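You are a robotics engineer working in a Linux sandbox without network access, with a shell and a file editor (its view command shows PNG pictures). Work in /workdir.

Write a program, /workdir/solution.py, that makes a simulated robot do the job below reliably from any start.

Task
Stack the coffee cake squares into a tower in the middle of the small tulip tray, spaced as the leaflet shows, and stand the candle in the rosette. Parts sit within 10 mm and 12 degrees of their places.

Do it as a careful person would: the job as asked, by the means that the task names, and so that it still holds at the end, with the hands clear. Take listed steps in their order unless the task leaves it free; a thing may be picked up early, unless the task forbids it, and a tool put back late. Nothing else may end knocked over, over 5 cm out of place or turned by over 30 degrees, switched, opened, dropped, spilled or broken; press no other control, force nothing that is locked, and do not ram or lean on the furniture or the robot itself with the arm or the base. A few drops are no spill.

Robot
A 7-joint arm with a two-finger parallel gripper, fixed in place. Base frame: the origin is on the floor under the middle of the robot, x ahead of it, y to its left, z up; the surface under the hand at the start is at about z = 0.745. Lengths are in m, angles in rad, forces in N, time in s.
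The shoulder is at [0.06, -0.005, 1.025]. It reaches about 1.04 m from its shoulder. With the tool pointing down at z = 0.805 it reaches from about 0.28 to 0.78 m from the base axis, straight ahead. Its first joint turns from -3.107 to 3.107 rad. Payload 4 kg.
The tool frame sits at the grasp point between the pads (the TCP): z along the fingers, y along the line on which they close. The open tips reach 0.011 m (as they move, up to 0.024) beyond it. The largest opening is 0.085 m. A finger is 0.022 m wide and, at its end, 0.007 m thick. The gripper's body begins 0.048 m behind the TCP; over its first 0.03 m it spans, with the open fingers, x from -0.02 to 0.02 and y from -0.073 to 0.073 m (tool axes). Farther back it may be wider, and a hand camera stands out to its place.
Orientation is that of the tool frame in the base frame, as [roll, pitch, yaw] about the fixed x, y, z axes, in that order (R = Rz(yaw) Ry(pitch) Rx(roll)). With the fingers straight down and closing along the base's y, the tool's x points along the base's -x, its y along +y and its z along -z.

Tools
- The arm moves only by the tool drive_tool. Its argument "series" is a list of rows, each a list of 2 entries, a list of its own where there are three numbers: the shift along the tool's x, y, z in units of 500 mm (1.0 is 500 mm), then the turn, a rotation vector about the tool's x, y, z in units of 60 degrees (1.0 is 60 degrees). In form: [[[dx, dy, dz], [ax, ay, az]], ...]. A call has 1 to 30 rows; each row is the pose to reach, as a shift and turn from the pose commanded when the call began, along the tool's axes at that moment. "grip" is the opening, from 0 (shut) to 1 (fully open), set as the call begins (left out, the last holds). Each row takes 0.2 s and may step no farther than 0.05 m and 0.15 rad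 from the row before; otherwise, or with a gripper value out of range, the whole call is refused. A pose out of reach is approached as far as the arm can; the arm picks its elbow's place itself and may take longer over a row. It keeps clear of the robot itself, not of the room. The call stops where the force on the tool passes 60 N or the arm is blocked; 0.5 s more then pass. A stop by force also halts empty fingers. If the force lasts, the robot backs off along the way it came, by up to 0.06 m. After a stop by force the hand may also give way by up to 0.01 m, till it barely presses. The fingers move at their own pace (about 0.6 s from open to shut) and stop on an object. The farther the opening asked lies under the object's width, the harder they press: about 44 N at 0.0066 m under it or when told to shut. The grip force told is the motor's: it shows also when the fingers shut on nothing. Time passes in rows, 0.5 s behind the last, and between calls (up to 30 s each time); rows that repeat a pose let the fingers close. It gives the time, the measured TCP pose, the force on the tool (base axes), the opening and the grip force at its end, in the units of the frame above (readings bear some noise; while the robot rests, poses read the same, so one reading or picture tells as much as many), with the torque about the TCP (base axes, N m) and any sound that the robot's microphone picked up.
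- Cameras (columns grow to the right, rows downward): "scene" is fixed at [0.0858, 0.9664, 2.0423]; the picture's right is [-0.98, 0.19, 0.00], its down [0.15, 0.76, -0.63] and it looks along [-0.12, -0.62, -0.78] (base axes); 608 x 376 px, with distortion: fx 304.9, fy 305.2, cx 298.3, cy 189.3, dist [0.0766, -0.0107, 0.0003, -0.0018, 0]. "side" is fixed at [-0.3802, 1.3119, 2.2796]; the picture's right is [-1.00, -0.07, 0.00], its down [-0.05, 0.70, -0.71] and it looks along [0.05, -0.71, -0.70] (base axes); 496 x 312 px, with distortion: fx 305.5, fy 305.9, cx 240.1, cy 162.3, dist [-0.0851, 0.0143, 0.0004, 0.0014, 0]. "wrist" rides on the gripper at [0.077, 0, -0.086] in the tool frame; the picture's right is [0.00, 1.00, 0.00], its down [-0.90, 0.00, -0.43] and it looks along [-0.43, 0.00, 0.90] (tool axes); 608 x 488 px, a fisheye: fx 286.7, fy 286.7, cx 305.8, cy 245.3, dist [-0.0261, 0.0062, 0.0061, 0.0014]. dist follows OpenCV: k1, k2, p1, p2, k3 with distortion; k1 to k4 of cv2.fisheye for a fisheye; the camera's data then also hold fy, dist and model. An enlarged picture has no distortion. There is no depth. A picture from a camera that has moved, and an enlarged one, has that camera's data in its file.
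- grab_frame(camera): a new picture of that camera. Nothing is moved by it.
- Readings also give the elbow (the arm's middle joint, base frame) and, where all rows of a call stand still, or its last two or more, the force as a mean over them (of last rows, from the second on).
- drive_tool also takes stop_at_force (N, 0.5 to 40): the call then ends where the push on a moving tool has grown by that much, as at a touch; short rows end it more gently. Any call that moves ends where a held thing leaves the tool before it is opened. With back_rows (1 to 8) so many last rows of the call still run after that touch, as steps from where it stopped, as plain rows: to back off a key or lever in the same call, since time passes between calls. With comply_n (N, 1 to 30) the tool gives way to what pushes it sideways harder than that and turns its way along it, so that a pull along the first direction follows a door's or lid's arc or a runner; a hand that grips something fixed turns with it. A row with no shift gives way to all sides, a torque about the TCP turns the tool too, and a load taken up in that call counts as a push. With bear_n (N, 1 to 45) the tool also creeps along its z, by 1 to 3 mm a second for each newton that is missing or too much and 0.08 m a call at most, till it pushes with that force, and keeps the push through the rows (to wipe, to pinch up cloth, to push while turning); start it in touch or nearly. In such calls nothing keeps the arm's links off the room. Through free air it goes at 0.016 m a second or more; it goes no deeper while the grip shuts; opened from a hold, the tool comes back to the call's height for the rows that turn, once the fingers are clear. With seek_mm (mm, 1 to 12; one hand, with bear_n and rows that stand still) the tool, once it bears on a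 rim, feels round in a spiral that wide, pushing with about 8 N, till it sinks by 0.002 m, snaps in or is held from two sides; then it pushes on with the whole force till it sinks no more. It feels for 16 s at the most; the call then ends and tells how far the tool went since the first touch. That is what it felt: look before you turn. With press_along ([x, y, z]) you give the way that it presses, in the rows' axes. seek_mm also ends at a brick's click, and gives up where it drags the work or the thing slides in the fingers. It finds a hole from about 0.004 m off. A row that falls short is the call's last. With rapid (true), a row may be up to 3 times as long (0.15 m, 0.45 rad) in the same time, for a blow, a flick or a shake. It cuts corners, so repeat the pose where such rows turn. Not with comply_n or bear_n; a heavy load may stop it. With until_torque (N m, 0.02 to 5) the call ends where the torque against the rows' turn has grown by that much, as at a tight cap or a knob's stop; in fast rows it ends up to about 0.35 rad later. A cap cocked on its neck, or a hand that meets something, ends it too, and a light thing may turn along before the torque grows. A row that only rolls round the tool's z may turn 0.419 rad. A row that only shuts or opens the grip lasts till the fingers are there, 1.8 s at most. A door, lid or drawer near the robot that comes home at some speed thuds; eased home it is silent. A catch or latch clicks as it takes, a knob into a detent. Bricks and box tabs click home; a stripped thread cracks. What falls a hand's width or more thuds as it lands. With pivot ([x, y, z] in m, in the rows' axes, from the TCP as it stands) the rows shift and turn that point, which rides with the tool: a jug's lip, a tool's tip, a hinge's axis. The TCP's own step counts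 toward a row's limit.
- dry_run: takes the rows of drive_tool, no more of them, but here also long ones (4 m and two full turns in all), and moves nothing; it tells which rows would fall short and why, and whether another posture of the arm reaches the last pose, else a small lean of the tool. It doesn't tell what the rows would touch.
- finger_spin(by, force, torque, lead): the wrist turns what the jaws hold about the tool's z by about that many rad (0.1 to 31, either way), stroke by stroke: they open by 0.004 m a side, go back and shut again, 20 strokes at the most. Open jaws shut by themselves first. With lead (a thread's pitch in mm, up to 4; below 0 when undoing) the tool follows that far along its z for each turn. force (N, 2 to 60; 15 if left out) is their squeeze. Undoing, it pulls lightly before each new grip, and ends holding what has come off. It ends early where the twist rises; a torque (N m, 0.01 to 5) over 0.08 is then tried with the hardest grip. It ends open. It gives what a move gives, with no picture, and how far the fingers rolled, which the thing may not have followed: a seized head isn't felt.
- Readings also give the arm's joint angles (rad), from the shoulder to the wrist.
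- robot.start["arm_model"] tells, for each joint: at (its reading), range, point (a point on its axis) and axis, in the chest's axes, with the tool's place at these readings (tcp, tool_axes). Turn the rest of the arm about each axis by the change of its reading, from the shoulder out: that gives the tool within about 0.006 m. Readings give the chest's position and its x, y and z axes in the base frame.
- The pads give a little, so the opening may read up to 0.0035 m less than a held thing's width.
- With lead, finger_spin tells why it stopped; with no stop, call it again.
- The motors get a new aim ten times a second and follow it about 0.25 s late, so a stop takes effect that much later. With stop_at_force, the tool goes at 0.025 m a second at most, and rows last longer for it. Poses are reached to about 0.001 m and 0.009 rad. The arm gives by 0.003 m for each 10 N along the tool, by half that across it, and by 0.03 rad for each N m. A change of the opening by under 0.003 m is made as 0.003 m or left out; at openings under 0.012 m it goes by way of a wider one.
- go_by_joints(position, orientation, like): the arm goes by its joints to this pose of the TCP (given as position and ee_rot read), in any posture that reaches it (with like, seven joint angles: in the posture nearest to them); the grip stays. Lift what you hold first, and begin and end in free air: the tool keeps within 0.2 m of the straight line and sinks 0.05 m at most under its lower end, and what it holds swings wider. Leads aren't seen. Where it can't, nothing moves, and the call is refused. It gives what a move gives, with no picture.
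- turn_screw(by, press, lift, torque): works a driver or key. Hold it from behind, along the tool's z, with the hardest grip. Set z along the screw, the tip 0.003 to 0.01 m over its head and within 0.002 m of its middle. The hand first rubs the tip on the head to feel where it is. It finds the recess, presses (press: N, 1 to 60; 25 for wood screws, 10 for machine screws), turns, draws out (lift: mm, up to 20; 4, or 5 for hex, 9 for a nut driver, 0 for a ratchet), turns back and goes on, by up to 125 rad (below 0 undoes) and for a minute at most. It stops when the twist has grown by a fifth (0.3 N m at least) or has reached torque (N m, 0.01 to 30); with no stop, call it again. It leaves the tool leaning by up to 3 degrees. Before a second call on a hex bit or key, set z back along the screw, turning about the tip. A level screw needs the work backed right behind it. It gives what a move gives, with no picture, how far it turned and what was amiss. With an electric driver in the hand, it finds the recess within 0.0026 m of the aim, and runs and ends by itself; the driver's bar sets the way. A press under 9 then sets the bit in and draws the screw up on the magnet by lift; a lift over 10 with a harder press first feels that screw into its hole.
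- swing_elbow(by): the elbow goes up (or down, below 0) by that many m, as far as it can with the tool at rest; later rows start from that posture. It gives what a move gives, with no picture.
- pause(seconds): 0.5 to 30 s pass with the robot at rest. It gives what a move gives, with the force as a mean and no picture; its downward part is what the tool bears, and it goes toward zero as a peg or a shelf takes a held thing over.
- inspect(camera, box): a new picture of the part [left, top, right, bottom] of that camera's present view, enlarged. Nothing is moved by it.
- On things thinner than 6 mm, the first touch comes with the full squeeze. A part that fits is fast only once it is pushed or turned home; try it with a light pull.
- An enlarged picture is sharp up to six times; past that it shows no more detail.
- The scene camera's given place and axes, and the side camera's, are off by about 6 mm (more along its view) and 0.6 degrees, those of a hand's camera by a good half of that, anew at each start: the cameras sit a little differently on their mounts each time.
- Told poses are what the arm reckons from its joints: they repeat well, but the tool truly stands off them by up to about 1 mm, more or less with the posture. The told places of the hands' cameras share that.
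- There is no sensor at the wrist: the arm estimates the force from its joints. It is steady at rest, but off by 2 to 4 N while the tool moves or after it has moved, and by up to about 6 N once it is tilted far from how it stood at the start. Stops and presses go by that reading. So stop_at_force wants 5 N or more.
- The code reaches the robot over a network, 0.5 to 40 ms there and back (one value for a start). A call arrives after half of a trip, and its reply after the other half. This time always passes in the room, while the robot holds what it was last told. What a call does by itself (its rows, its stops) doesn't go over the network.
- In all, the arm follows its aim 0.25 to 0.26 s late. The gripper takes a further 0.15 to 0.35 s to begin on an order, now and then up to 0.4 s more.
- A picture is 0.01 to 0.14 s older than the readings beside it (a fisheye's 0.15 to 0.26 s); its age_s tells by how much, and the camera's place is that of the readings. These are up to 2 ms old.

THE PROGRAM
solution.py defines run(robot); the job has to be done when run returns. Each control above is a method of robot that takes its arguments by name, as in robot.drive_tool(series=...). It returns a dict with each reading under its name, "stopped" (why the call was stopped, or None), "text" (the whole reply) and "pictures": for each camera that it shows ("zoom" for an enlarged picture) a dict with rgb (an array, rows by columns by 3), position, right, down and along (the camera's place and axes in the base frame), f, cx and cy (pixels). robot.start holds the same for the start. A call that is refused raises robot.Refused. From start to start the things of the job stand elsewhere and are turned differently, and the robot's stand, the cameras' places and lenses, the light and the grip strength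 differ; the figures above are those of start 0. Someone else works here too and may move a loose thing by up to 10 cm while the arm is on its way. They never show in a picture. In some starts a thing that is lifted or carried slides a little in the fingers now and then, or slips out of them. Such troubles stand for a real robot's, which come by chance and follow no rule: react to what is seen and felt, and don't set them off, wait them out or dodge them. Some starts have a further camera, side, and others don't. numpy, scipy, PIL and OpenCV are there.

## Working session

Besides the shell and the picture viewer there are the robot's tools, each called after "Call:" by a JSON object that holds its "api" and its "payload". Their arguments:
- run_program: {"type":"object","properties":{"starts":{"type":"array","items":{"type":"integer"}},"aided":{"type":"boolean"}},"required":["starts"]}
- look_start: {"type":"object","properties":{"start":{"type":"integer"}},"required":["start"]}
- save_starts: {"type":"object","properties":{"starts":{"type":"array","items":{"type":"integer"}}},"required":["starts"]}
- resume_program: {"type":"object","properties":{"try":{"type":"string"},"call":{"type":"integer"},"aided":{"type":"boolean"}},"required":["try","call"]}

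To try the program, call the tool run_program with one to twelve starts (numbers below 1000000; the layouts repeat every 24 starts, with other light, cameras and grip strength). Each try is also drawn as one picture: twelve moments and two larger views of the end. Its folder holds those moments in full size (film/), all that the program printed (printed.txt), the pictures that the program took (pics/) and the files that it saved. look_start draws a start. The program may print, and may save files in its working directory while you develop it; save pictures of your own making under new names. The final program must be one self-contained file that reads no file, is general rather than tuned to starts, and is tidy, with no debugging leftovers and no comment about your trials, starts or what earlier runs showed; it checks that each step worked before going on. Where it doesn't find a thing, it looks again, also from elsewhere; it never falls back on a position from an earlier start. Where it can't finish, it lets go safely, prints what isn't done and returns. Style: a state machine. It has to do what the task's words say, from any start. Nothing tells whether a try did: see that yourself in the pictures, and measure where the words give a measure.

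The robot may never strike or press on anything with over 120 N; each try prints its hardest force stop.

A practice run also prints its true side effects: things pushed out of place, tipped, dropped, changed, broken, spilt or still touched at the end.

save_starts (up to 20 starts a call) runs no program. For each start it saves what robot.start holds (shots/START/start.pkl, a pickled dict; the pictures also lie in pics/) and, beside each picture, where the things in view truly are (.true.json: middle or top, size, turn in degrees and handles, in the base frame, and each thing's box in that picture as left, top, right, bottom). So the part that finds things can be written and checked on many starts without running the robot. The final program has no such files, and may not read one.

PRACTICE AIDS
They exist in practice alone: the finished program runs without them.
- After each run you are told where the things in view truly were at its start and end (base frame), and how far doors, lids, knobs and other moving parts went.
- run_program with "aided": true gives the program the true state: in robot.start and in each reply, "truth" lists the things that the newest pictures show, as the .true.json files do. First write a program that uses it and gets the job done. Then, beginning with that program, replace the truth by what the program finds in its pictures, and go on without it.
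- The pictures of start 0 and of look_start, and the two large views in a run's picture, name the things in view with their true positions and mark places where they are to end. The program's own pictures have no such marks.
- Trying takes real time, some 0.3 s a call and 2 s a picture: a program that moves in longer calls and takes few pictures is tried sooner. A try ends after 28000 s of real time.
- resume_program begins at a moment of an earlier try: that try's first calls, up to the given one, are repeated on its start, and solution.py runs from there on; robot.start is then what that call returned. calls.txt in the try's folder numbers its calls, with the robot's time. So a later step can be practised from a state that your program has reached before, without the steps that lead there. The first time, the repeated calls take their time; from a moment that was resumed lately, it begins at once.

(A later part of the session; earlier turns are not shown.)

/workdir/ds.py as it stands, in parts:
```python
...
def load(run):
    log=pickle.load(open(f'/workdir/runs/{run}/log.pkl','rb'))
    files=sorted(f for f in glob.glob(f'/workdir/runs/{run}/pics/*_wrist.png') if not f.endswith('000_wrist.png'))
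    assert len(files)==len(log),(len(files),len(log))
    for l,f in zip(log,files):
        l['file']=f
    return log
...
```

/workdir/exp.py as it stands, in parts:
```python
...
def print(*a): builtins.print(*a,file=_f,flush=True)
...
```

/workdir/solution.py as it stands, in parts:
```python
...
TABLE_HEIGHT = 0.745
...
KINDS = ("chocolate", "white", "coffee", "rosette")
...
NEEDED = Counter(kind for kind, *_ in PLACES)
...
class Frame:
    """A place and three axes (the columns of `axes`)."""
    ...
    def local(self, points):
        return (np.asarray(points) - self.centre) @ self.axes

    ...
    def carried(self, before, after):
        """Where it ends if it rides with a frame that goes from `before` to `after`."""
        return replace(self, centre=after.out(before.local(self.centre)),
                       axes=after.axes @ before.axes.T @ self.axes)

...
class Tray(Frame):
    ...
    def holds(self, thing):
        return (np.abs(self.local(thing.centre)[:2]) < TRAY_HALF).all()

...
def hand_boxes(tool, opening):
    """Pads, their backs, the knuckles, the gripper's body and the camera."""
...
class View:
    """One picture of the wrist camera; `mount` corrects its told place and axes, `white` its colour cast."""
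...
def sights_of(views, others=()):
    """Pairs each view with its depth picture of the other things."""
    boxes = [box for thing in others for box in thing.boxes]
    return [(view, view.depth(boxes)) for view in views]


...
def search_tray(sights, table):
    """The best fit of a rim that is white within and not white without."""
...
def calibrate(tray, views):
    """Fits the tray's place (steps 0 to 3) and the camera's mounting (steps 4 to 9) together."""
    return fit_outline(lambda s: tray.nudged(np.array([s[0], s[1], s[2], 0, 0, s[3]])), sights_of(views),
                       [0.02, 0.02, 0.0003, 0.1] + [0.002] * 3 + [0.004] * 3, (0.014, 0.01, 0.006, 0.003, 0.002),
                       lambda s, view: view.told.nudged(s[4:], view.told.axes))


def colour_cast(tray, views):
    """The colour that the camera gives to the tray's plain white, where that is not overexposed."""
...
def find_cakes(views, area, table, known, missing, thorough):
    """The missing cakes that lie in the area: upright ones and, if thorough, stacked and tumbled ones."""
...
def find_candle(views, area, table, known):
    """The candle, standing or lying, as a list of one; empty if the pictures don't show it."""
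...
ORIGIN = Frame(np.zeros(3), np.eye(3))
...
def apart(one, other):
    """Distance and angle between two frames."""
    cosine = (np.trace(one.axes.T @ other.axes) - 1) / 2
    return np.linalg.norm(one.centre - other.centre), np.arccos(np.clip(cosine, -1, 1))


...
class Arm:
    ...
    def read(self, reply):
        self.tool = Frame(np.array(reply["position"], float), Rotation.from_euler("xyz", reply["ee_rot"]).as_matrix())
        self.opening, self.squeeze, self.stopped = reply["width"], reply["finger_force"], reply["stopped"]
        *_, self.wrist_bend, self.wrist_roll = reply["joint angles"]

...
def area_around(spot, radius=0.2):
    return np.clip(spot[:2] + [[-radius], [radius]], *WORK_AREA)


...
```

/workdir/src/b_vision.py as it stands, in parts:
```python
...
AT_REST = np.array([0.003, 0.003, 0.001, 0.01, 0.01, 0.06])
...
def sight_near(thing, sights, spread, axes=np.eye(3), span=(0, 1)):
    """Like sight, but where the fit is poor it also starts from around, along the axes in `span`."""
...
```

```bash
cd /workdir; cat src/c_planning.py; sed -n 1,72p src/d_arm.py; sed -n 118,144p src/d_arm.py; sed -n 1,32p src/e_job.py
```

```text
# ---------------------------------------------------------------- planning

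DOWN = np.diag([1.0, -1.0, -1.0])
ORIGIN = Frame(np.zeros(3), np.eye(3))
SHOULDER_JOINT = np.array([0.06, 0.0, 1.025])
WRIST_JOINT = np.array([0.0, 0.0, -0.3095])
UPPER_ARM, FOREARM, FULL_STRETCH = 0.421, 0.314, 0.712
ROW_SHIFT, ROW_TURN = 0.036, 0.115
LEANS = np.array([0, 0.1, 0.2, 0.3, 0.42, 0.55, 0.7, 0.85, 1.05])
AMPLE_ROOM, SNUG_ROOM, LEAST_ROOM = 0.008, -0.0015, -0.005     # between shapes that are a little too large


@dataclass(frozen=True)
class Handling:
    """How a sort of thing is taken and set down."""
    width: float
    openings: tuple     # on the way in, roomiest first
    grip: float
    release: float
    squeeze: tuple      # least and most finger force of a sound hold
    depth: float        # from the TCP to the thing's centre
    lean: float         # the tool's lean that shows it best
    slack: float        # how far beside its place it may be set to give the fingers room
    hover: float        # heights over the end pose at which the hand stops to look
    before_taking: float
    before_setting: float
    gap: float          # how far over its place it is let go
    last_rows: int      # for the last stretch down; many make a touch gentle


CAKE_HANDLING = Handling(width=0.048, openings=(0.062, 0.054), grip=0.0444, release=0.052, squeeze=(0.75, 6),
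                         depth=0.02, lean=0.0, slack=0.002,
                         hover=0.06, before_taking=0.026, before_setting=0.008, gap=0.0005, last_rows=1)
CANDLE_HANDLING = Handling(width=0.01, openings=(0.034, 0.022), grip=0.008, release=0.024, squeeze=(1.5, 60),
                           depth=0.012, lean=-0.4, slack=0.0,
                           hover=0.07, before_taking=0.05, before_setting=0.021, gap=0.003, last_rows=14)


def handling(thing):
    return CANDLE_HANDLING if thing.kind == "candle" else CAKE_HANDLING


def tool_axes(yaw, roll, lean):
    """The tool points down, leaning away from the camera's side by `lean` and rolled about the level."""
    return Rotation.from_euler("ZXY", [yaw, roll, -lean]).as_matrix() @ DOWN


def attitude(tool):
    """Yaw, roll and lean; the yaw lies within half a turn of the arm's bearing."""
    x, y, z = tool.axes.T
    bearing = np.arctan2(*(tool.centre - SHOULDER_JOINT)[1::-1])
    return np.array([bearing + wrap(np.arctan2(y[0], -y[1]) - bearing), np.arcsin(np.clip(-y[2], -1, 1)),
                     np.arctan2(x[2], -z[2])])


def apart(one, other):
    """Distance and angle between two frames."""
    cosine = (np.trace(one.axes.T @ other.axes) - 1) / 2
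    return np.linalg.norm(one.centre - other.centre), np.arccos(np.clip(cosine, -1, 1))


def raised(tool, height):
    """Backed upward in the plane of the pads."""
    closing = tool.axes[:, 1]
    return tool.shifted(height * unit(UP - closing[2] * closing))


def strain(tool):
    """How awkward the pose is for the arm with its elbow up; infinite where it is out of reach."""
    wrist = tool.out(WRIST_JOINT) - SHOULDER_JOINT
    stretch, bearing = np.linalg.norm(wrist), np.arctan2(wrist[1], wrist[0])
    yaw, roll, lean = attitude(tool)
    if not 0.28 < stretch < FULL_STRETCH or abs(lean) > 1.35 or abs(roll) > 0.7:
        return np.inf
    slope = np.arcsin(wrist[2] / stretch) - np.arccos(
        (stretch ** 2 + FOREARM ** 2 - UPPER_ARM ** 2) / (2 * stretch * FOREARM))
    x, y, z = (np.cos(slope) * spokes(bearing) + np.sin(slope) * UP) @ tool.axes
    bend, twist = np.arccos(z), max(abs(np.arctan2(y, x)), abs(wrap(yaw - bearing)))
    if not 0.3 < bend < 1.9 or twist > 2.7:
        return np.inf
    return 0.03 * twist + 0.3 * lean ** 2 + 0.3 * abs(roll) + 5 * max(0, stretch - 0.68) + max(0, 0.5 - bend)


def within_reach(tool):
    """The pose, drawn toward the base as far as its height demands."""
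    wrist = tool.out(WRIST_JOINT) - SHOULDER_JOINT
    excess = np.hypot(*wrist[:2]) - np.sqrt(max(FULL_STRETCH ** 2 - wrist[2] ** 2, 0.1))
    return tool.shifted(-max(excess, 0) * unit(wrist * [1, 1, 0]))


def between(start, end):
    """The poses after `start` on the straight way to `end`, each one row from the last."""
    first, last = attitude(start), attitude(end)
    rows = max(apart(start, end)[0] / ROW_SHIFT, np.abs(last - first).sum() / ROW_TURN, 1)
    return [Frame(start.centre + share * (end.centre - start.centre), tool_axes(*(first + share * (last - first))))
            for share in np.linspace(0, 1, int(np.ceil(rows)) + 1)[1:]]


def leaning_less(pose, ends):
    """The pose, the more upright the farther it has turned from both ends, so that the wrist does not flip."""
    yaw, roll, lean = attitude(pose)
    most = max(0.2, *(abs(end_lean) - abs(end_yaw - yaw) for end_yaw, _, end_lean in map(attitude, ends)))
    return replace(pose, axes=tool_axes(yaw, roll, np.clip(lean, -most - 0.25, most)))


@lru_cache(maxsize=None)
def hand_skin(opening):
    """Points on the fingers, and on the bulkier parts up to the wrist, in the tool's frame."""
    boxes = hand_boxes(ORIGIN, opening)
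    wrist = Box(-0.28 * UP, np.eye(3), np.array([0.05, 0.05, 0.08]))
    return (np.vstack([box.skin(0.007) for box in boxes[:-3]]),
            np.vstack([box.skin(0.018) for box in boxes[-3:] + [wrist]]))


class Obstacles:
    """The things that the hand must keep off, each with all the space below it."""

    def __init__(self, things):
        columns = [box.column() for thing in things for box in thing.boxes] or [Box(-UP, np.eye(3), 0 * UP)]
        self.centres, self.axes, self.halves = (np.array([getattr(column, name) for column in columns])
                                                for name in ("centre", "axes", "half"))

    def beyond(self, points, margin):
        """How far the points lie outside each column near them, along its axes."""
        radii = np.hypot(*self.halves.T[:2])[:, None] + 2 * margin
        corners = np.c_[self.centres[:, :2] - radii, self.centres[:, :2] + radii]
        tops = self.centres[:, 2] + self.halves[:, 2] + margin
        low, high = points.min(0), points.max(0)
        near = (corners[:, :2] < high[:2]).all(1) & (corners[:, 2:] > low[:2]).all(1) & (tops > low[2])
        points = points[points[:, 2] < tops[near].max(initial=0)]
        return np.abs((points - self.centres[near, None]) @ self.axes[near]) - self.halves[near, None]

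    def room(self, tool, shape):
        """The least distance of `shape` from the things and from the back, which lies behind what is gripped."""
        points = tool.out(shape)
        beyond = self.beyond(points, AMPLE_ROOM)
        distances = np.linalg.norm(np.maximum(beyond, 0), axis=-1) + np.minimum(beyond.max(-1), 0)
        back = max(BACK_LIMIT, tool.centre[0] + 0.02) + BACK_SLOPE * (points[:, 2] - TABLE_HEIGHT)
        return min(distances.min(initial=AMPLE_ROOM), (back - points[:, 0]).min())

    def lift(self, points, margin=0.016):
        """How far the points must rise to pass over everything."""
        beyond = self.beyond(points, margin)
        above = beyond[..., 2][(beyond[..., :2] < margin).all(-1)]
        return max(margin - above.min(initial=margin), TABLE_HEIGHT + 0.055 - points[:, 2].min())

    def route(self, start, end, shape):
        """Poses that take `shape` (points in the tool's frame) up, over everything and down to `end`."""
        poses = [start] + [leaning_less(pose, (start, end)) for pose in between(start, end)]
        for _ in range(2):
            needed = maximum_filter([pose.centre[2] + self.lift(pose.out(shape)) for pose in poses], 3)
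            heights = np.minimum(np.maximum.accumulate(needed), np.maximum.accumulate(needed[::-1])[::-1])
            poses = [within_reach(pose.shifted(UP * (height - pose.centre[2])))
                     for pose, height in zip(poses, heights)]
        dwell = poses[:1] * 2 if poses[0].centre[2] > start.centre[2] + 0.01 else []
        return dwell + poses + [end]

    def fit_hand(self, tool, opening, slack, least_room=LEAST_ROOM):
        """The cost of having the hand there, and the best pose within `slack` along the closing line."""
        fingers, bulk = hand_skin(opening)
        headroom = tool.out(bulk)[:, 2].min() - TABLE_HEIGHT
        tries = []
        for shift in (0, slack, -slack) if slack > 0 else (0,):
            pose = tool.shifted(shift * tool.axes[:, 1])
            room = min(self.room(pose, fingers), self.room(pose, bulk) - 0.004 * (headroom < 0.08))
            cost = 60 * (AMPLE_ROOM - room) + 500 * max(-room, 0) + 25 * abs(shift) + 10 * max(0.08 - headroom, 0)
            tries.append((cost if room > least_room and headroom > 0.018 else np.inf, pose))
            if room > AMPLE_ROOM / 2:
                break
        return min(tries, key=lambda entry: entry[0])


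def grasps(thing):
    """Tool poses whose pads lie flat on the thing and stay off the surface under it."""
    x, y, z = thing.axes.T
    spots, upward, deepest = [thing.centre], UP, CAKE_HALF[2] - 0.001
    if thing.kind != "candle":
        closings = [x, -x, y, -y]
    elif thing.tilt < 0.25:
        closings = spokes(np.radians(np.arange(0, 360, 30)))
    else:
        closings = np.outer([1, -1], unit(np.cross(z, UP)))
        spots, upward, deepest = thing.out(np.outer([0, -0.016, 0.016], UP)), unit(UP - z[2] * z), WAX_RADIUS
    manner = handling(thing)
    fingers, _ = hand_skin(manner.grip)
    for spot, closing, lean in product(spots, closings, np.r_[LEANS, -LEANS[1:]]):
        axes = tool_axes(np.arctan2(closing[0], -closing[1]), -np.arcsin(np.clip(closing[2], -1, 1)), lean)
        tool = Frame(spot - manner.depth * axes[:, 2], axes)
        yield tool.shifted(upward * max(((spot - tool.out(fingers)) @ upward).max() - deepest, 0))


def equivalents(goal):
    """The turns of an upright thing that look the same."""
    count = 12 if goal.kind == "candle" else 4
    return [replace(goal, axes=turn(UP * 2 * np.pi * k / count) @ goal.axes) for k in range(count)]


def ways_to_rest(cake, spot):
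    """Poses from which it comes to rest on the spot: upright, or on a side if it is upside down now."""
    tips = (0,) if cake.tilt < 0.9 else (0, 0.5) if cake.tilt < 2.3 else (np.pi / 2, np.pi / 2 + 0.25)
    attitudes = [turn(UP * yaw * np.pi / 4) @ turn([tip, 0, 0]) @ turn(UP * quarter * np.pi / 2)
                 for tip in tips for yaw in range(8) for quarter in range(4 if tip else 1)]
    return [replace(cake, centre=spot + UP * Box(UP, axes, CAKE_HALF).height, axes=axes) for axes in attitudes]


def facing_robot(thing, spot):
    """The fallen thing as it lies, but on the spot and with its top toward the robot, where it is easily righted."""
    x, y, _ = thing.axes[:, 2]
    return replace(thing, centre=spot + UP * thing.body.height, axes=turn(UP * np.arctan2(y, -x)) @ thing.axes)


def blind(goal, drop):
    """Whether the camera would see the standing candle end on, and the fingers would hide its spike."""
    return goal.kind == "candle" and goal.tilt < 0.25 and attitude(drop)[2] > 0.1


def misfit(thing, goal):
    """How far it is from its place, as a share of what the task allows."""
    if thing.kind == "candle":
        offset, angle = thing.out(UP * COLLAR_FOOT) - goal.out(UP * COLLAR_FOOT), thing.tilt
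    else:
        offset, angle = thing.centre - goal.centre, np.hypot(wrap(thing.yaw - goal.yaw, np.pi / 2), thing.tilt)
    return max(np.linalg.norm(offset * [1, 1, 0.6]) / 0.01, angle / np.radians(12))


def in_the_way(thing, others, depth=0.0):
    """Those of the others that would meet the thing on its way straight up, by more than `depth`."""
    skin = thing.body.shifted(0.006 * UP).skin(0.008)
    return [other for other in others if other is not thing
            and min(box.column().distance(skin).min() for box in other.boxes) < -depth]


def lying_on(thing, others):
    return [other for other in in_the_way(thing, others, 0.004) if other.centre[2] > thing.centre[2] + 0.008]


@dataclass
class Move:
    """Takes `thing` at the tool pose `grasp` and sets it down as `goal` at the tool pose `drop`."""
    thing: Frame
    grasp: Frame
    opening: float
    goal: Frame
    drop: Frame
    cost: float


class Planner:
    """Chooses grasps and drops that leave the hand room; poses that went wrong before cost more."""

    def __init__(self):
        self.failures = []
        self.least_room = SNUG_ROOM     # what the fingers need to come in at a thing

    def effort(self, tool, hover):
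        cost = max(strain(tool), strain(raised(tool, hover)))
        if np.isfinite(cost):
            gaps = (apart(tool, failure) for failure in self.failures)
            cost += 0.7 * sum(distance < 0.02 and angle < 0.25 for distance, angle in gaps)
        return cost

    def drop(self, held, goals, obstacles, tool):
        """The best goal and tool pose for a thing that sits in the hand as `held`, or None."""
        manner, options = handling(held), []
        for goal in goals:
            drop = ORIGIN.carried(held, goal)
            cost = self.effort(drop, manner.hover) + 0.3 * apart(drop, tool)[1]
            if np.isfinite(cost):
                crowding, drop = obstacles.fit_hand(drop, manner.release, manner.slack)
                options.append((cost + crowding, held.carried(ORIGIN, drop), drop))
        cost, goal, drop = min(options, key=lambda option: option[0], default=(np.inf, None, None))
        return (goal, drop) if np.isfinite(cost) else None

    def move(self, tasks, scene):
        """The best move among `tasks`, pairs of a thing and its possible goals, or None."""
        options = []
        for thing, goals in tasks:
            manner, obstacles = handling(thing), Obstacles([other for other in scene if other is not thing])
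            for grasp in grasps(thing):
                cost = self.effort(grasp, manner.hover) + 0.4 * abs(attitude(grasp)[2] - manner.lean)
                for goal in goals if np.isfinite(cost) else ():
                    drop = grasp.carried(thing, goal)
                    if not blind(goal, drop):
                        options.append((cost + self.effort(drop, manner.hover), thing, grasp, goal, drop, obstacles))
        moves, takings = [], {}
        for cost, thing, grasp, goal, drop, obstacles in sorted(options, key=lambda option: option[0]):
            if cost >= min((move.cost for move in moves), default=np.inf):
                break
            manner = handling(thing)
            if grasp not in takings:
                takings[grasp] = self.taking(grasp, manner, obstacles)
            crowding, pose, opening = takings[grasp]
            if np.isfinite(crowding):
                crowding += obstacles.fit_hand(drop, manner.release, manner.slack)[0]
            if np.isfinite(crowding):
                moves.append(Move(thing, pose, opening, goal, drop, cost + crowding))
        return min(moves, key=lambda move: move.cost, default=None)

    def taking(self, grasp, manner, obstacles):
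        """Cost, tool pose and opening of the roomiest way to come in at this grasp."""
        ways = []
        for k, opening in enumerate(manner.openings):
            cost, pose = obstacles.fit_hand(grasp, opening, (opening - manner.width) / 2 - 0.0035, self.least_room)
            ways.append((cost + 0.25 * k, pose, opening))
        return min(ways, key=lambda way: way[0])


# ---------------------------------------------------------------- the arm

FULL_OPENING, FINGER_STEP = 0.085, 0.0032
TOUCH = 7.0


class Upset(Exception):
    """A step did not work; `spot` is where to look for what has changed."""

    def __init__(self, what, spot):
        super().__init__(what)
        self.spot = spot


class Arm:
    """The robot's controls in terms of frames. `held` is the thing in the hand, in the tool's frame."""

    def __init__(self, robot):
        self.robot = robot
        self.mount, self.white = np.zeros(6), np.ones(3, np.float32)
        self.held = None
        self.read(robot.start)

    def read(self, reply):
        self.tool = Frame(np.array(reply["position"], float), Rotation.from_euler("xyz", reply["ee_rot"]).as_matrix())
        self.opening, self.squeeze, self.stopped = reply["width"], reply["finger_force"], reply["stopped"]
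        *_, self.wrist_bend, self.wrist_roll = reply["joint angles"]

    def call(self, control, **arguments):
        try:
            self.read(control(**arguments))
        except self.robot.Refused as refusal:
            raise Upset(f"a call was refused ({refusal})", self.tool.centre) from refusal

    @property
    def cargo(self):
        return self.held and self.held.carried(ORIGIN, self.tool)

    @property
    def shape(self):
        """Points on the hand and its cargo, in the tool's frame."""
        parts = list(hand_skin(round(self.opening, 3)))
        if self.held:
            body = self.held.part(SPIKE_TIP, WICK_TOP, COLLAR_RADIUS) if self.held.kind == "candle" else self.held.body
            parts.append(body.skin(0.01))
        return np.vstack(parts)

    @property
    def contorted(self):
        """Whether the wrist has rolled to its end or, with nothing held, has flipped over."""
        return abs(self.wrist_roll) > 3 or self.wrist_bend < 0 and not self.held

    @property
    def slanted(self):
        """Whether the tool leans so far that one picture places things only roughly."""
        return abs(attitude(self.tool)[2]) > 0.6

    def unfold(self, tool):
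        """Goes by the joints into the elbow-up posture that all later moves keep."""
        self.call(self.robot.go_by_joints, position=tool.centre.tolist(),
                  orientation=Rotation.from_matrix(tool.axes).as_euler("xyz").tolist(),
                  like=[0, 0.4, 0, 1.4, 0, 1.1, 0])

    def drive(self, poses, **options):
        rows = [[(self.tool.local(pose.centre) / 0.5).tolist(),
                 (Rotation.from_matrix(self.tool.axes.T @ pose.axes).as_rotvec() / (np.pi / 3)).tolist()]
                for pose in poses]
        self.call(self.robot.drive_tool, series=rows, **options)

    def follow(self, waypoints, gently=False):
            if self.squeeze > least:
                return steady and self.squeeze < most and self.opening < manner.width + 0.002
        return False

    def feels_cargo(self):
        return self.squeeze > 0.6 * handling(self.held).squeeze[0]

    def look(self):
        picture = self.robot.grab_frame(camera="wrist")["pictures"]["wrist"]
        return View(picture, hand_boxes(self.tool, self.opening)[:-2], self.mount, self.white)

    def check_cargo(self, view, others):
        """Measures how the cargo sits in the hand, or raises an upset if it is gone."""
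        cargo, closing = self.cargo, self.tool.axes[:, 1]
        upward = unit(UP - closing[2] * closing)
        axes = np.array([np.cross(closing, upward), closing, upward]).T
        sights = sights_of([view], others)
        sighting = sight(cargo, sights, IN_HAND, axes)
        if not sighting.sure:
            guesses = [cargo, climb(cargo, sights, SLID, axes)]
            sighting = best_of([sight_near(guess, sights, IN_HAND, axes, (0, 2)) for guess in guesses])
        seen = sighting.sure and apart(sighting.thing, cargo)[0] < 0.03
        if seen and sighting.points >= 20:
            self.held = sighting.thing.carried(self.tool, ORIGIN)
        if not seen and not self.feels_cargo():
            self.held = None
            raise Upset(f"the {name_of(cargo)} slipped out of the fingers", self.tool.centre)


# ---------------------------------------------------------------- the job

OVERVIEW = Frame(np.array([0.55, 0.0, 1.08]), tool_axes(0, 0, 0.3))
WELL_PLACED, STILL_PLACED = 0.55, 0.85      # shares of what the task allows
SAME_PLACE = 0.0045
MOST_STEPS, MOST_UPSETS, MOST_DETOURS, MOST_DEAD_ENDS = 500, 40, 30, 3

# Spots that cover the work area, ahead of the robot and to the left of the tray.
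TABLE_PARTS = [(0.64, -0.27), (0.64, 0.27), (0.64, 0), (0.42, 0), (0.42, -0.27), (0.42, 0.27),
               (0.64, 0.45), (0.64, -0.45)]


def stations_around(spot):
    """Tool poses from which the camera looks slantwise at the spot, from four sides."""
    way = (spot - SHOULDER_JOINT)[:2]
    bearing, stations = np.arctan2(way[1], way[0]), []
    for twist, height in ((2.3, 0.93), (0.8, 0.97), (-0.8, 0.93), (-2.3, 0.97)):
        radius = np.clip(np.linalg.norm(way), 0.33, 0.61)
        centre = SHOULDER_JOINT * [1, 1, 0] + radius * spokes(bearing) + 0.03 * spokes(bearing + twist) + UP * height
        stations.append(Frame(centre, tool_axes(bearing + twist, 0, 0.05)))
    return stations


def area_around(spot, radius=0.2):
    return np.clip(spot[:2] + [[-radius], [radius]], *WORK_AREA)


def within(area, thing):
    return (area[0] <= thing.centre[:2]).all() and (thing.centre[:2] <= area[1]).all()
```

```bash
cd /workdir; cat src/z_debug.py; cat replay.py | head -80; nproc; free -g | head -2; ls runs/044_start5031/pics | sed -n 7,14p; cat runs/044_start5031/pics/079_wrist.json
```

```text
# ================================================================ DEBUG (not part of the final program)
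import builtins as _b, pickle as _pickle, time as _time, traceback as _tb, os as _os
_out = open(_os.environ.get('DBG_OUT', 'out.txt'), 'w')
np.set_printoptions(precision=1, suppress=True, linewidth=200)
def _log(*a): _b.print(*a, file=_out, flush=True)
def print(*a): _log('>>>>', *a); _b.print(*[str(x)[:90] for x in a])
class _Rec:
    def __init__(s, robot):
        s.r = robot; s.Refused = robot.Refused; s.start = robot.start; s.n = 0; s.truth = []; s.time = 0
        s.f = open('replies.pkl', 'wb') if not _os.environ.get('DBG_OUT') else None; s.keep('start', {}, robot.start)
    def keep(s, name, kw, r):
        if s.f:
            q = dict(r); q['pictures'] = {c: {k: v for k, v in p.items() if k != 'rgb'} for c, p in r.get('pictures', {}).items()}
            _pickle.dump((name, kw, q), s.f); s.f.flush()
    def __getattr__(s, name):
        def f(**kw):
            s.n += 1
            if s.n > 1600: raise SystemError('debug call limit')
            r = _fault(s, kw) if name == 'drive_tool' and _armed else getattr(s.r, name)(**kw); s.keep(name, kw, r); s.time = r.get('time', s.time)
            if name == 'grab_frame': s.truth = r.get('truth') or []
            extra = [l for l in r['text'].split('\n') if l.startswith(('heard', 'fell', 'row', 'short')) or 'short' in l]
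            if r['stopped'] or extra: _log('     !! call', s.n, name, (r['stopped'] or '')[:60], extra, r.get('width'), r.get('finger_force'), r.get('wrist_force'))
            return r
        return f
_K = dict(choc='chocolate', whit='white', coff='coffee', rose='rosette', birt='candle', smal='tray')
def _err(t):
    kind = getattr(t, 'kind', 'tray'); T = [x for x in _R.truth if _K.get(x['name'][:4]) == kind]
    s = '%s %s y%.0f t%.0f' % (kind[:5], np.round(t.centre * 1e3).astype(int), np.degrees(wrap(t.yaw, np.pi / 2)), np.degrees(t.tilt))
    if not T: return s
    c = t.out(UP * dict(rosette=.007, candle=-.012, tray=.0165).get(kind, 0))
    x = min(T, key=lambda x: np.linalg.norm(x['centre'] - c))
    return s + ' err %s y%.0f (true tilt %d)' % ((c - x['centre']) * 1e3, np.degrees(wrap(t.yaw - np.radians(x['yaw']), np.pi / 2)), x['tilt'])
def _wrap(cls, name, before=None, after=None):
    g = getattr(cls, name)
    def f(s, *a, **k):
        if before: before(s, *a)
        r = g(s, *a, **k)
        if after: after(s, r, *a)
        return r
    f.__name__ = name; setattr(cls, name, f)
for _n in 'start find_tray search approach grip carry lower release check wind_up'.split():
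    _wrap(Job, _n, lambda s, n=_n: _log('[%d %.0fs] %s' % (_R.n, _R.time, n), *([s.searches[0][0] * 1e3] if n == 'search' else [])))
_wrap(Job, 'find_tray', after=lambda s, r: s.tray and _log('   tray', _err(s.tray), 'mount', s.arm.mount * 1e3, 'white', s.arm.white * 100))
_wrap(Job, 'update_tray', after=lambda s, r, v: _log('   tray', _err(s.tray)))
def _things(s, r, v, area, thorough):
    for t in s.things:
        if within(area, t): _log('     ', _err(t))
    _log('   missing', dict(s.missing))
_wrap(Job, 'update_things', after=_things)
_wrap(Job, 'choose_move', after=lambda s, r, p, sp: _log('MOVE', p, s.place, s.move and (_err(s.move.thing), 'grasp', np.round(attitude(s.move.grasp), 2).tolist(), s.move.opening, 'drop', np.round(attitude(s.move.drop), 2).tolist(), round(s.move.cost, 2))))
_last = [None]
def _note(g):
    def f(*a, **k):
        r = g(*a, **k); _last[0] = r; return r
    return f
sight_near = _note(sight_near); sight = _note(sight); fit_tray = _note(fit_tray)
def _ev(): x = _last[0]; return 'c%.2f s%.2f n%d' % (getattr(x, 'colour', 0), x.support, x.points)
_wrap(Job, 'find_again', after=lambda s, r, t, v: _log('     seen', _err(r), _ev(), *(['misfit %.2f' % misfit(r, s.goal(s.place))] if s.place is not None and misfit(r, s.goal(s.place)) < 2 else [])))
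_wrap(Job, 'check_tray', after=lambda s, r, v: _log('     tray', _ev(), _last[0].step * 1e3))
_wrap(Arm, 'check_cargo', after=lambda s, r, *a: _log('     held', _err(s.cargo), 'in hand', s.held.centre * 1e3, _ev(), s.opening, s.squeeze))
_wrap(Arm, 'wait_for_fingers', after=lambda s, r: _log('     fingers', r, round(s.opening, 4), round(s.squeeze, 1)))
_wrap(Job, 'recover', lambda s, u, st: _log('     last evidence', _last[0] and _ev()))
import re as _re
_start = int((_re.findall(r'start(\d+)', _os.getcwd()) or [0])[-1]); _rng = np.random.default_rng(_start)
_armed, _count = [], Counter()
_plan = {}
if 2000 <= _start < 2100: _plan = {int(k): _rng.uniform(0.3, 1) for k in _rng.choice(14, 3, replace=False) + 1}
if 3000 <= _start < 3100: _plan = {int(k): _rng.uniform(0.4, 1.2) for k in _rng.choice(14, 5, replace=False) + 1}
if 3100 <= _start < 3200: _plan = {15: _rng.uniform(0.3, 0.8), 14: _rng.uniform(0.6, 1.2), int(_rng.integers(10, 14)): 1}
if 2100 <= _start < 2200: _plan = {15: _rng.uniform(0.3, 1)}
def _arm_fault(s):
    if s.arm.held and s.place is not None and s.place + 1 in _plan: _armed.append((_plan.pop(s.place + 1), s.arm.opening, handling(s.arm.held)))
    if 2200 <= _start < 2300 and s.place in (3, 10) and not _count[s.place]:
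        _count[s.place] = 1; new = s.tray.nudged(np.r_[_rng.uniform(-.05, .05, 2), 0, 0, 0, _rng.uniform(-.3, .3)]); _log('FAULT tray belief', (new.centre - s.tray.centre) * 1e3)
        s.things = [t.carried(s.tray, new) if s.tray.holds(t) else t for t in s.things]; s.tray = new
_wrap(Job, 'carry', _arm_fault)
def _fault(s, kw):
    share, opening, manner = _armed.pop(); rows = kw['series']; k = max(1, int(share * len(rows)))
    s.r.drive_tool(series=rows[:k]); still = [[[0, 0, 0], [0, 0, 0]]]
    tip = _rng.uniform(0.7, 1.0) if 3000 <= _start < 3200 else 0
    if tip: s.r.drive_tool(series=[[[0, 0, -.02], [0, 0, 0]]]); s.r.drive_tool(series=[[[0, 0, 0], [0, tip * j / 8 / 1.047, 0]] for j in range(1, 9)])
    s.r.drive_tool(series=still, grip=(manner.release + .008) / .085); s.r.pause(seconds=1.0)
    if tip: s.r.drive_tool(series=[[[0, 0, 0], [0, -tip * j / 8 / 1.047, 0]] for j in range(1, 9)])
    r = dict(s.r.drive_tool(series=still, grip=manner.grip / .085)); r['stopped'] = 'the held thing left the tool'; _log('FAULT drop at', r['position'])
    return r
_run = run
def run(robot):
    global _R
    _R = _Rec(robot); t = _time.time()
    try: _run(_R)
    except Exception: _log(_tb.format_exc()); raise
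    _log('calls', _R.n, 'time', _R.time, 'real', round(_time.time() - t))
"""replay.py RUN [own]: runs the run's (or the current) program on the recorded replies."""
import sys,os,glob,cv2,numpy as np,types
from rep import replies
class End(BaseException): pass
class Fake:
    class Refused(Exception): pass
    def __init__(s,run,stop=None):
        s.R=replies(run); s.n=0; s.start=s.R[0][2]; s.stop=stop
        s.files=iter(sorted((f for f in glob.glob(f'/workdir/runs/{run}/pics/*_wrist.png') if not f.endswith('/000_wrist.png')),key=lambda f:int(f.split('/')[-1].split('_')[0])))
    def __getattr__(s,name):
        def f(**kw):
            s.n+=1
            if s.n>=len(s.R) or s.R[s.n][0]!=name or (s.stop and s.n>s.stop): raise End(s.n,name)
            r=dict(s.R[s.n][2])
            if name=='grab_frame':
                s.file=next(s.files); r['pictures']={'wrist':dict(r['pictures']['wrist'],rgb=cv2.imread(s.file)[:,:,::-1].copy())}
            return r
        return f
def load(run,own=True):
    os.environ['DBG_OUT']='/tmp/replay.txt'
    src=open(f'/workdir/runs/{run}/solution.py').read() if own else ''.join(open(f).read() for f in sorted(glob.glob('/workdir/src/[a-z]_*.py')))
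    m=types.ModuleType('sol'); sys.modules['sol']=m; exec(compile(src,'sol','exec'),m.__dict__); return m
def play(m,run,stop=None):
    try: m.run(Fake(run,stop))
    except End as e: print('ended',e)
2
               total        used        free      shared  buff/cache   available
Mem:               3           0           3           0           0           3
004_wrist.json
004_wrist.png
008_wrist.json
008_wrist.png
012_wrist.json
012_wrist.png
014_wrist.json
014_wrist.png
{"position": [0.6473, 0.2477, 0.9375], "right": [-0.0262, -0.9997, -0.004], "down": [-0.9015, 0.022, 0.4323], "along": [-0.4321, 0.0149, -0.9018], "f": 286.7, "cx": 305.8, "cy": 245.3, "fy": 286.7, "dist": [-0.0261, 0.0062, 0.0061, 0.0014], "model": "fisheye", "age_s": 0.247}
```

```bash
cd /workdir; cat src/[a-y]_*.py | diff - solution.py && echo same; cat > nb.py <<'EOF'
"""Offline: neighbours as seen in the approach pictures of a batch."""
import sys,glob,json,time,types,cv2,numpy as np,pickle
src=''.join(open(f).read() for f in sorted(glob.glob('/workdir/src/[a-y]_*.py')))
m=types.ModuleType('sol'); sys.modules['sol']=m; exec(compile(src,'sol','exec'),m.__dict__)
from sol import *
s_,c_=0.4321,0.9018
CAM=Frame(np.array([0.077,0,-0.086]),Rotation.from_matrix(np.array([[0,1,0],[-c_,0,-s_],[-s_,0,c_]]).T).as_matrix())
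def pics(run):
    for f in sorted(glob.glob(f'/workdir/runs/{run}/pics/*_wrist.json'))[1:]:
        j=json.load(open(f)); j['file']=f[:-4]+'png'
        cam=Frame(np.array(j['position']),Rotation.from_matrix(np.array([j[n] for n in('right','down','along')]).T).as_matrix())
        j['tool']=ORIGIN.carried(CAM,cam); yield j
def view(j,opening,mount=np.zeros(6),white=np.ones(3,np.float32)):
    return View(dict(j,rgb=cv2.imread(j['file'])[:,:,::-1].copy()),hand_boxes(j['tool'],opening)[:-2],mount,white)
def setup(run):
    P=list(pics(run))
    rough=search_tray(sights_of([view(P[0],.085)]),TABLE_HEIGHT)
    V=[view(j,.085) for j in P[1:5]]; fit=calibrate(rough.thing,V); tray=fit.thing; mount=fit.step[4:]; white=colour_cast(tray,V)
    things=[]
    for k,y in((5,-.27),(9,.27)):
        V=[view(j,.085,mount,white) for j in P[k:k+4]]; area=area_around(np.array([.64,tray.centre[1]+y,0]))
        things+=find_cakes(V,area,tray.centre[2],things,NEEDED-Counter(t.kind for t in things),False)
        if not any(t.kind=='candle' for t in things): things+=find_candle(V,area,tray.centre[2],things)
    return P,tray,mount,white,things
def approaches(run):
    """picture, stage, view, target, the other things as surveyed"""
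    P,tray,mount,white,things=setup(run)
    for i,j in enumerate(P[13:],13):
        t=j['tool']; low=[x for x in things if x.kind!='candle' and np.hypot(*(x.centre-t.centre)[:2])<0.012]
        if not low or t.centre[2]>0.87: continue
        h=t.centre[2]-low[0].centre[2]-0.02; stage=0 if h>0.045 else 1 if h>0.013 else 2
        if stage==2: things=[x for x in things if x is not low[0]]; continue
        yield j,stage,view(j,.062,mount,white),low[0],[x for x in things if x is not low[0]],tray
if __name__=='__main__':
    for run in sys.argv[1:]:
        tot=Counter(); T=0; n=0
        for j,stage,v,target,others,tray in approaches(run):
            t0=time.time()
            found=find_cakes([v],area_around(target.centre,.1),tray.centre[2],[target],Counter(2*KINDS),False); T+=time.time()-t0; n+=1
            name=j['file'][-13:-10]
            for o in others:
                x,y,_=j['tool'].local(o.centre)
                if o.kind!='candle' and abs(x)<.045 and abs(y)<.1:
                    ok=any(apart(o,f)[0]<.008 for f in found); tot[stage,ok]+=1
                    if not ok: print('  missed',run,name,stage,o.kind,round(x,3),round(y,3))
            for f in found:
                d=min([apart(o,f)[0] for o in others],default=1)
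                if d>.005 and not tray.holds(f): print('  unexplained',run,name,stage,f.kind,np.round(j['tool'].local(f.centre),3),round(d,4))
        print(run,dict(tot),'s per look %.2f'%(T/max(n,1)),flush=True)
EOF
(timeout 550 python3 nb.py 044_start50{28,29,30,31,32,33} > /tmp/nb1.txt 2>&1 &  timeout 550 python3 nb.py 044_start50{34,35,36,37,38,39} > /tmp/nb2.txt 2>&1; wait); cat /tmp/nb1.txt /tmp/nb2.txt
```

```text
same
  unexplained 044_start5028 047 1 coffee [-0.075 -0.014  0.04 ] 0.0064
  unexplained 044_start5028 076 0 chocolate [-0.08   0.078  0.074] 0.0061
  unexplained 044_start5028 135 0 chocolate [-0.09  -0.095  0.072] 0.012
044_start5028 {(0, True): 4, (1, True): 4} s per look 0.13
  unexplained 044_start5029 113 0 white [-0.081 -0.104  0.084] 0.0166
  unexplained 044_start5029 143 0 chocolate [-0.092 -0.098  0.072] 0.0153
  unexplained 044_start5029 203 1 coffee [-0.078 -0.001  0.042] 0.0052
  unexplained 044_start5029 324 0 coffee [-0.101 -0.08   0.08 ] 0.0148
044_start5029 {(0, True): 5, (1, True): 5} s per look 0.11
  missed 044_start5030 080 1 coffee -0.038 0.076
  unexplained 044_start5030 111 1 chocolate [-0.069 -0.087  0.041] 0.0058
  unexplained 044_start5030 111 1 white [-0.042  0.077  0.046] 0.0148
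  unexplained 044_start5030 154 0 coffee [-0.093 -0.097  0.076] 0.0158
  unexplained 044_start5030 154 0 white [-0.106  0.083  0.06 ] 0.0293
  unexplained 044_start5030 217 0 coffee [-0.077 -0.001  0.075] 0.005
  unexplained 044_start5030 219 1 coffee [-0.079 -0.     0.042] 0.006
  missed 044_start5030 244 0 coffee -0.003 -0.082
  missed 044_start5030 404 0 chocolate -0.008 0.083
  missed 044_start5030 406 1 chocolate -0.008 0.082
044_start5030 {(0, True): 4, (1, True): 4, (1, False): 2, (0, False): 2} s per look 0.11
  missed 044_start5031 079 0 coffee -0.0 0.083
  unexplained 044_start5031 079 0 coffee [0.026 0.064 0.077] 0.032
  missed 044_start5031 081 1 coffee -0.001 0.081
  unexplained 044_start5031 081 1 coffee [0.024 0.063 0.044] 0.0317
  missed 044_start5031 101 0 coffee 0.017 -0.083
  unexplained 044_start5031 103 1 white [-0.032 -0.047  0.041] 0.0511
  unexplained 044_start5031 134 0 coffee [-0.063  0.025  0.079] 0.0301
  missed 044_start5031 136 1 rosette -0.001 0.079
  unexplained 044_start5031 136 1 coffee [-0.062  0.023  0.041] 0.0322
  unexplained 044_start5031 225 0 coffee [-0.057 -0.02   0.078] 0.0315
044_start5031 {(0, True): 6, (1, True): 6, (0, False): 2, (1, False): 2} s per look 0.13
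  missed 044_start5032 050 1 coffee -0.01 0.087
  unexplained 044_start5032 120 0 chocolate [-0.071  0.077  0.077] 0.0137
  missed 044_start5032 238 0 coffee -0.003 -0.082
  missed 044_start5032 240 1 coffee -0.004 -0.082
  unexplained 044_start5032 364 0 coffee [ 0.021 -0.109  0.078] 0.1471
  unexplained 044_start5032 367 1 coffee [ 0.021 -0.108  0.045] 0.1467
044_start5032 {(0, True): 3, (1, False): 2, (1, True): 2, (0, False): 1} s per look 0.10
  unexplained 044_start5033 044 1 white [-0.05   0.041  0.043] 0.0501
  unexplained 044_start5033 108 1 coffee [-0.079 -0.     0.041] 0.0066
  unexplained 044_start5033 108 1 white [-0.048  0.046  0.046] 0.0494
  unexplained 044_start5033 198 0 coffee [-0.078  0.     0.076] 0.0051
  unexplained 044_start5033 200 1 coffee [-0.08  -0.001  0.042] 0.0054
  unexplained 044_start5033 325 1 white [-0.051 -0.005  0.047] 0.2306
  unexplained 044_start5033 350 0 coffee [-0.106 -0.073  0.083] 0.0166
044_start5033 {(0, True): 6, (1, True): 6} s per look 0.11
  unexplained 044_start5034 045 1 coffee [-0.079 -0.003  0.042] 0.0053
  unexplained 044_start5034 157 1 coffee [-0.08  -0.     0.042] 0.0056
  missed 044_start5034 217 1 white -0.045 -0.089
  unexplained 044_start5034 217 1 white [-0.04  -0.077  0.042] 0.0139
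  unexplained 044_start5034 250 1 coffee [-0.079 -0.001  0.043] 0.0057
  missed 044_start5034 309 0 coffee -0.002 -0.083
  missed 044_start5034 311 1 coffee -0.004 -0.084
  unexplained 044_start5034 347 1 white [-0.053 -0.006  0.05 ] 0.1565
044_start5034 {(0, True): 5, (1, True): 4, (1, False): 2, (0, False): 1} s per look 0.14
  unexplained 044_start5035 109 0 white [-0.077 -0.096  0.083] 0.0071
  unexplained 044_start5035 326 0 coffee [-0.106 -0.078  0.078] 0.0189
044_start5035 {(0, True): 7, (1, True): 7} s per look 0.08
  missed 044_start5036 045 1 coffee -0.001 0.083
  unexplained 044_start5036 075 0 white [-0.069 -0.089  0.074] 0.0069
  unexplained 044_start5036 199 1 coffee [-0.079 -0.002  0.041] 0.0058
  missed 044_start5036 229 1 coffee -0.004 -0.083
  unexplained 044_start5036 320 0 coffee [-0.097 -0.081  0.081] 0.01
  unexplained 044_start5036 322 1 white [-0.046  0.005  0.043] 0.0907
  unexplained 044_start5036 405 0 rosette [-0.091  0.004  0.06 ] 0.0052
  unexplained 044_start5036 407 1 rosette [-0.083  0.004  0.026] 0.005
044_start5036 {(0, True): 7, (1, False): 2, (1, True): 5} s per look 0.08
  unexplained 044_start5037 048 0 coffee [-0.077 -0.     0.076] 0.0058
  unexplained 044_start5037 050 1 coffee [-0.08   0.     0.042] 0.0056
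  unexplained 044_start5037 082 0 white [-0.069 -0.09   0.073] 0.0063
  unexplained 044_start5037 202 0 coffee [-0.079  0.001  0.074] 0.0054
  missed 044_start5037 231 0 coffee -0.003 -0.083
044_start5037 {(0, True): 7, (1, True): 8, (0, False): 1} s per look 0.12
  unexplained 044_start5038 047 0 white [-0.095  0.086  0.075] 0.0068
  unexplained 044_start5038 079 0 chocolate [-0.102  0.088  0.079] 0.019
  unexplained 044_start5038 318 0 coffee [-0.098 -0.079  0.077] 0.0109
044_start5038 {(0, True): 6, (1, True): 6} s per look 0.09
  unexplained 044_start5039 049 1 coffee [-0.079 -0.001  0.042] 0.005
  unexplained 044_start5039 108 0 white [-0.08  -0.098  0.084] 0.0127
  missed 044_start5039 284 0 coffee -0.027 -0.078
  unexplained 044_start5039 323 1 white [-0.055 -0.005  0.05 ] 0.2353
044_start5039 {(0, True): 5, (1, True): 6, (0, False): 1} s per look 0.11
```

```bash
cd /workdir; cat > nb2.py <<'EOF'
from nb import *
for run in sys.argv[1:]:
    tot=Counter(); T=0; n=0
    for j,stage,v,target,others,tray in approaches(run):
        name=j['file'][-13:-10]; t0=time.time(); n+=1
        for o in others:
            if apart(o,target)[0]>.15: continue
            s=sight_near(o,sights_of([v],[x for x in others if x is not o]+[target]),AT_REST)
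            d=apart(s.thing,o)[0]; ok=s.sure and d<.006
            tot['hidden' if s.points<24 else 'ok' if ok else 'bad']+=1
            if s.points>=24 and not ok: print('  bad',run,name,stage,o.kind,np.round(j['tool'].local(o.centre)[:2],3),'d%.4f c%.2f s%.2f n%d'%(d,s.colour,s.support,s.points))
        T+=time.time()-t0
    print(run,dict(tot),'s per look %.2f'%(T/max(n,1)),flush=True)
EOF
(timeout 550 python3 nb2.py 044_start50{28,29,30,31,32,33} > /tmp/nb1.txt 2>&1 &  timeout 550 python3 nb2.py 044_start50{34,35,36,37,38,39} > /tmp/nb2.txt 2>&1; wait); cat /tmp/nb1.txt /tmp/nb2.txt
```

```text
044_start5028 {'ok': 52, 'hidden': 6} s per look 0.02
044_start5029 {'ok': 47, 'hidden': 11} s per look 0.02
  bad 044_start5030 154 0 chocolate [-0.086 -0.003] d0.0123 c0.00 s0.33 n37
  bad 044_start5030 272 0 chocolate [-0.081 -0.053] d0.0102 c0.03 s0.30 n25
  bad 044_start5030 302 0 chocolate [0.069 0.093] d0.0059 c0.00 s0.01 n48
  bad 044_start5030 302 0 coffee [0.08  0.011] d0.0019 c0.24 s0.97 n32
  bad 044_start5030 304 1 chocolate [0.069 0.092] d0.0130 c0.00 s0.07 n48
  bad 044_start5030 404 0 chocolate [-0.008  0.083] d0.0057 c0.00 s0.12 n41
  bad 044_start5030 406 1 chocolate [-0.008  0.082] d0.0054 c0.00 s0.13 n33
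044_start5030 {'ok': 46, 'hidden': 11, 'bad': 7} s per look 0.03
  bad 044_start5031 079 0 coffee [-0.     0.083] d0.0139 c0.04 s0.32 n53
  bad 044_start5031 081 1 coffee [-0.001  0.081] d0.0081 c0.18 s0.21 n45
  bad 044_start5031 134 0 coffee [-0.082  0.002] d0.0123 c0.40 s0.04 n46
  bad 044_start5031 136 1 coffee [-0.083 -0.001] d0.0068 c0.41 s0.05 n31
  bad 044_start5031 225 0 coffee [-0.081 -0.   ] d0.0064 c0.28 s0.40 n49
  bad 044_start5031 227 1 coffee [-0.082  0.001] d0.0098 c0.30 s0.32 n30
  bad 044_start5031 255 0 coffee [ 0.08  -0.003] d0.0060 c0.15 s0.26 n32
  bad 044_start5031 257 1 coffee [ 0.078 -0.003] d0.0112 c0.22 s0.33 n32
  bad 044_start5031 378 0 coffee [0.079 0.084] d0.0132 c0.00 s0.14 n56
  bad 044_start5031 380 1 coffee [0.078 0.083] d0.0068 c0.07 s0.02 n56
044_start5031 {'ok': 45, 'hidden': 13, 'bad': 10} s per look 0.04
044_start5032 {'ok': 46, 'hidden': 10} s per look 0.02
044_start5033 {'ok': 48, 'hidden': 10} s per look 0.02
  bad 044_start5034 124 0 chocolate [0.081 0.009] d0.0027 c0.00 s0.42 n32
  bad 044_start5034 127 1 chocolate [0.078 0.007] d0.0084 c0.00 s0.40 n32
  bad 044_start5034 184 0 chocolate [0.069 0.087] d0.0028 c0.00 s0.21 n48
  bad 044_start5034 187 1 chocolate [0.072 0.086] d0.0050 c0.00 s0.21 n48
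  bad 044_start5034 345 0 chocolate [0.073 0.09 ] d0.0148 c0.00 s0.16 n48
  bad 044_start5034 347 1 chocolate [0.071 0.09 ] d0.0037 c0.00 s0.15 n48
044_start5034 {'ok': 46, 'hidden': 8, 'bad': 6} s per look 0.03
044_start5035 {'ok': 49, 'hidden': 9} s per look 0.03
044_start5036 {'ok': 50, 'hidden': 8} s per look 0.02
044_start5037 {'ok': 51, 'hidden': 7} s per look 0.02
044_start5038 {'ok': 48, 'hidden': 10} s per look 0.02
044_start5039 {'ok': 49, 'hidden': 9} s per look 0.02
```

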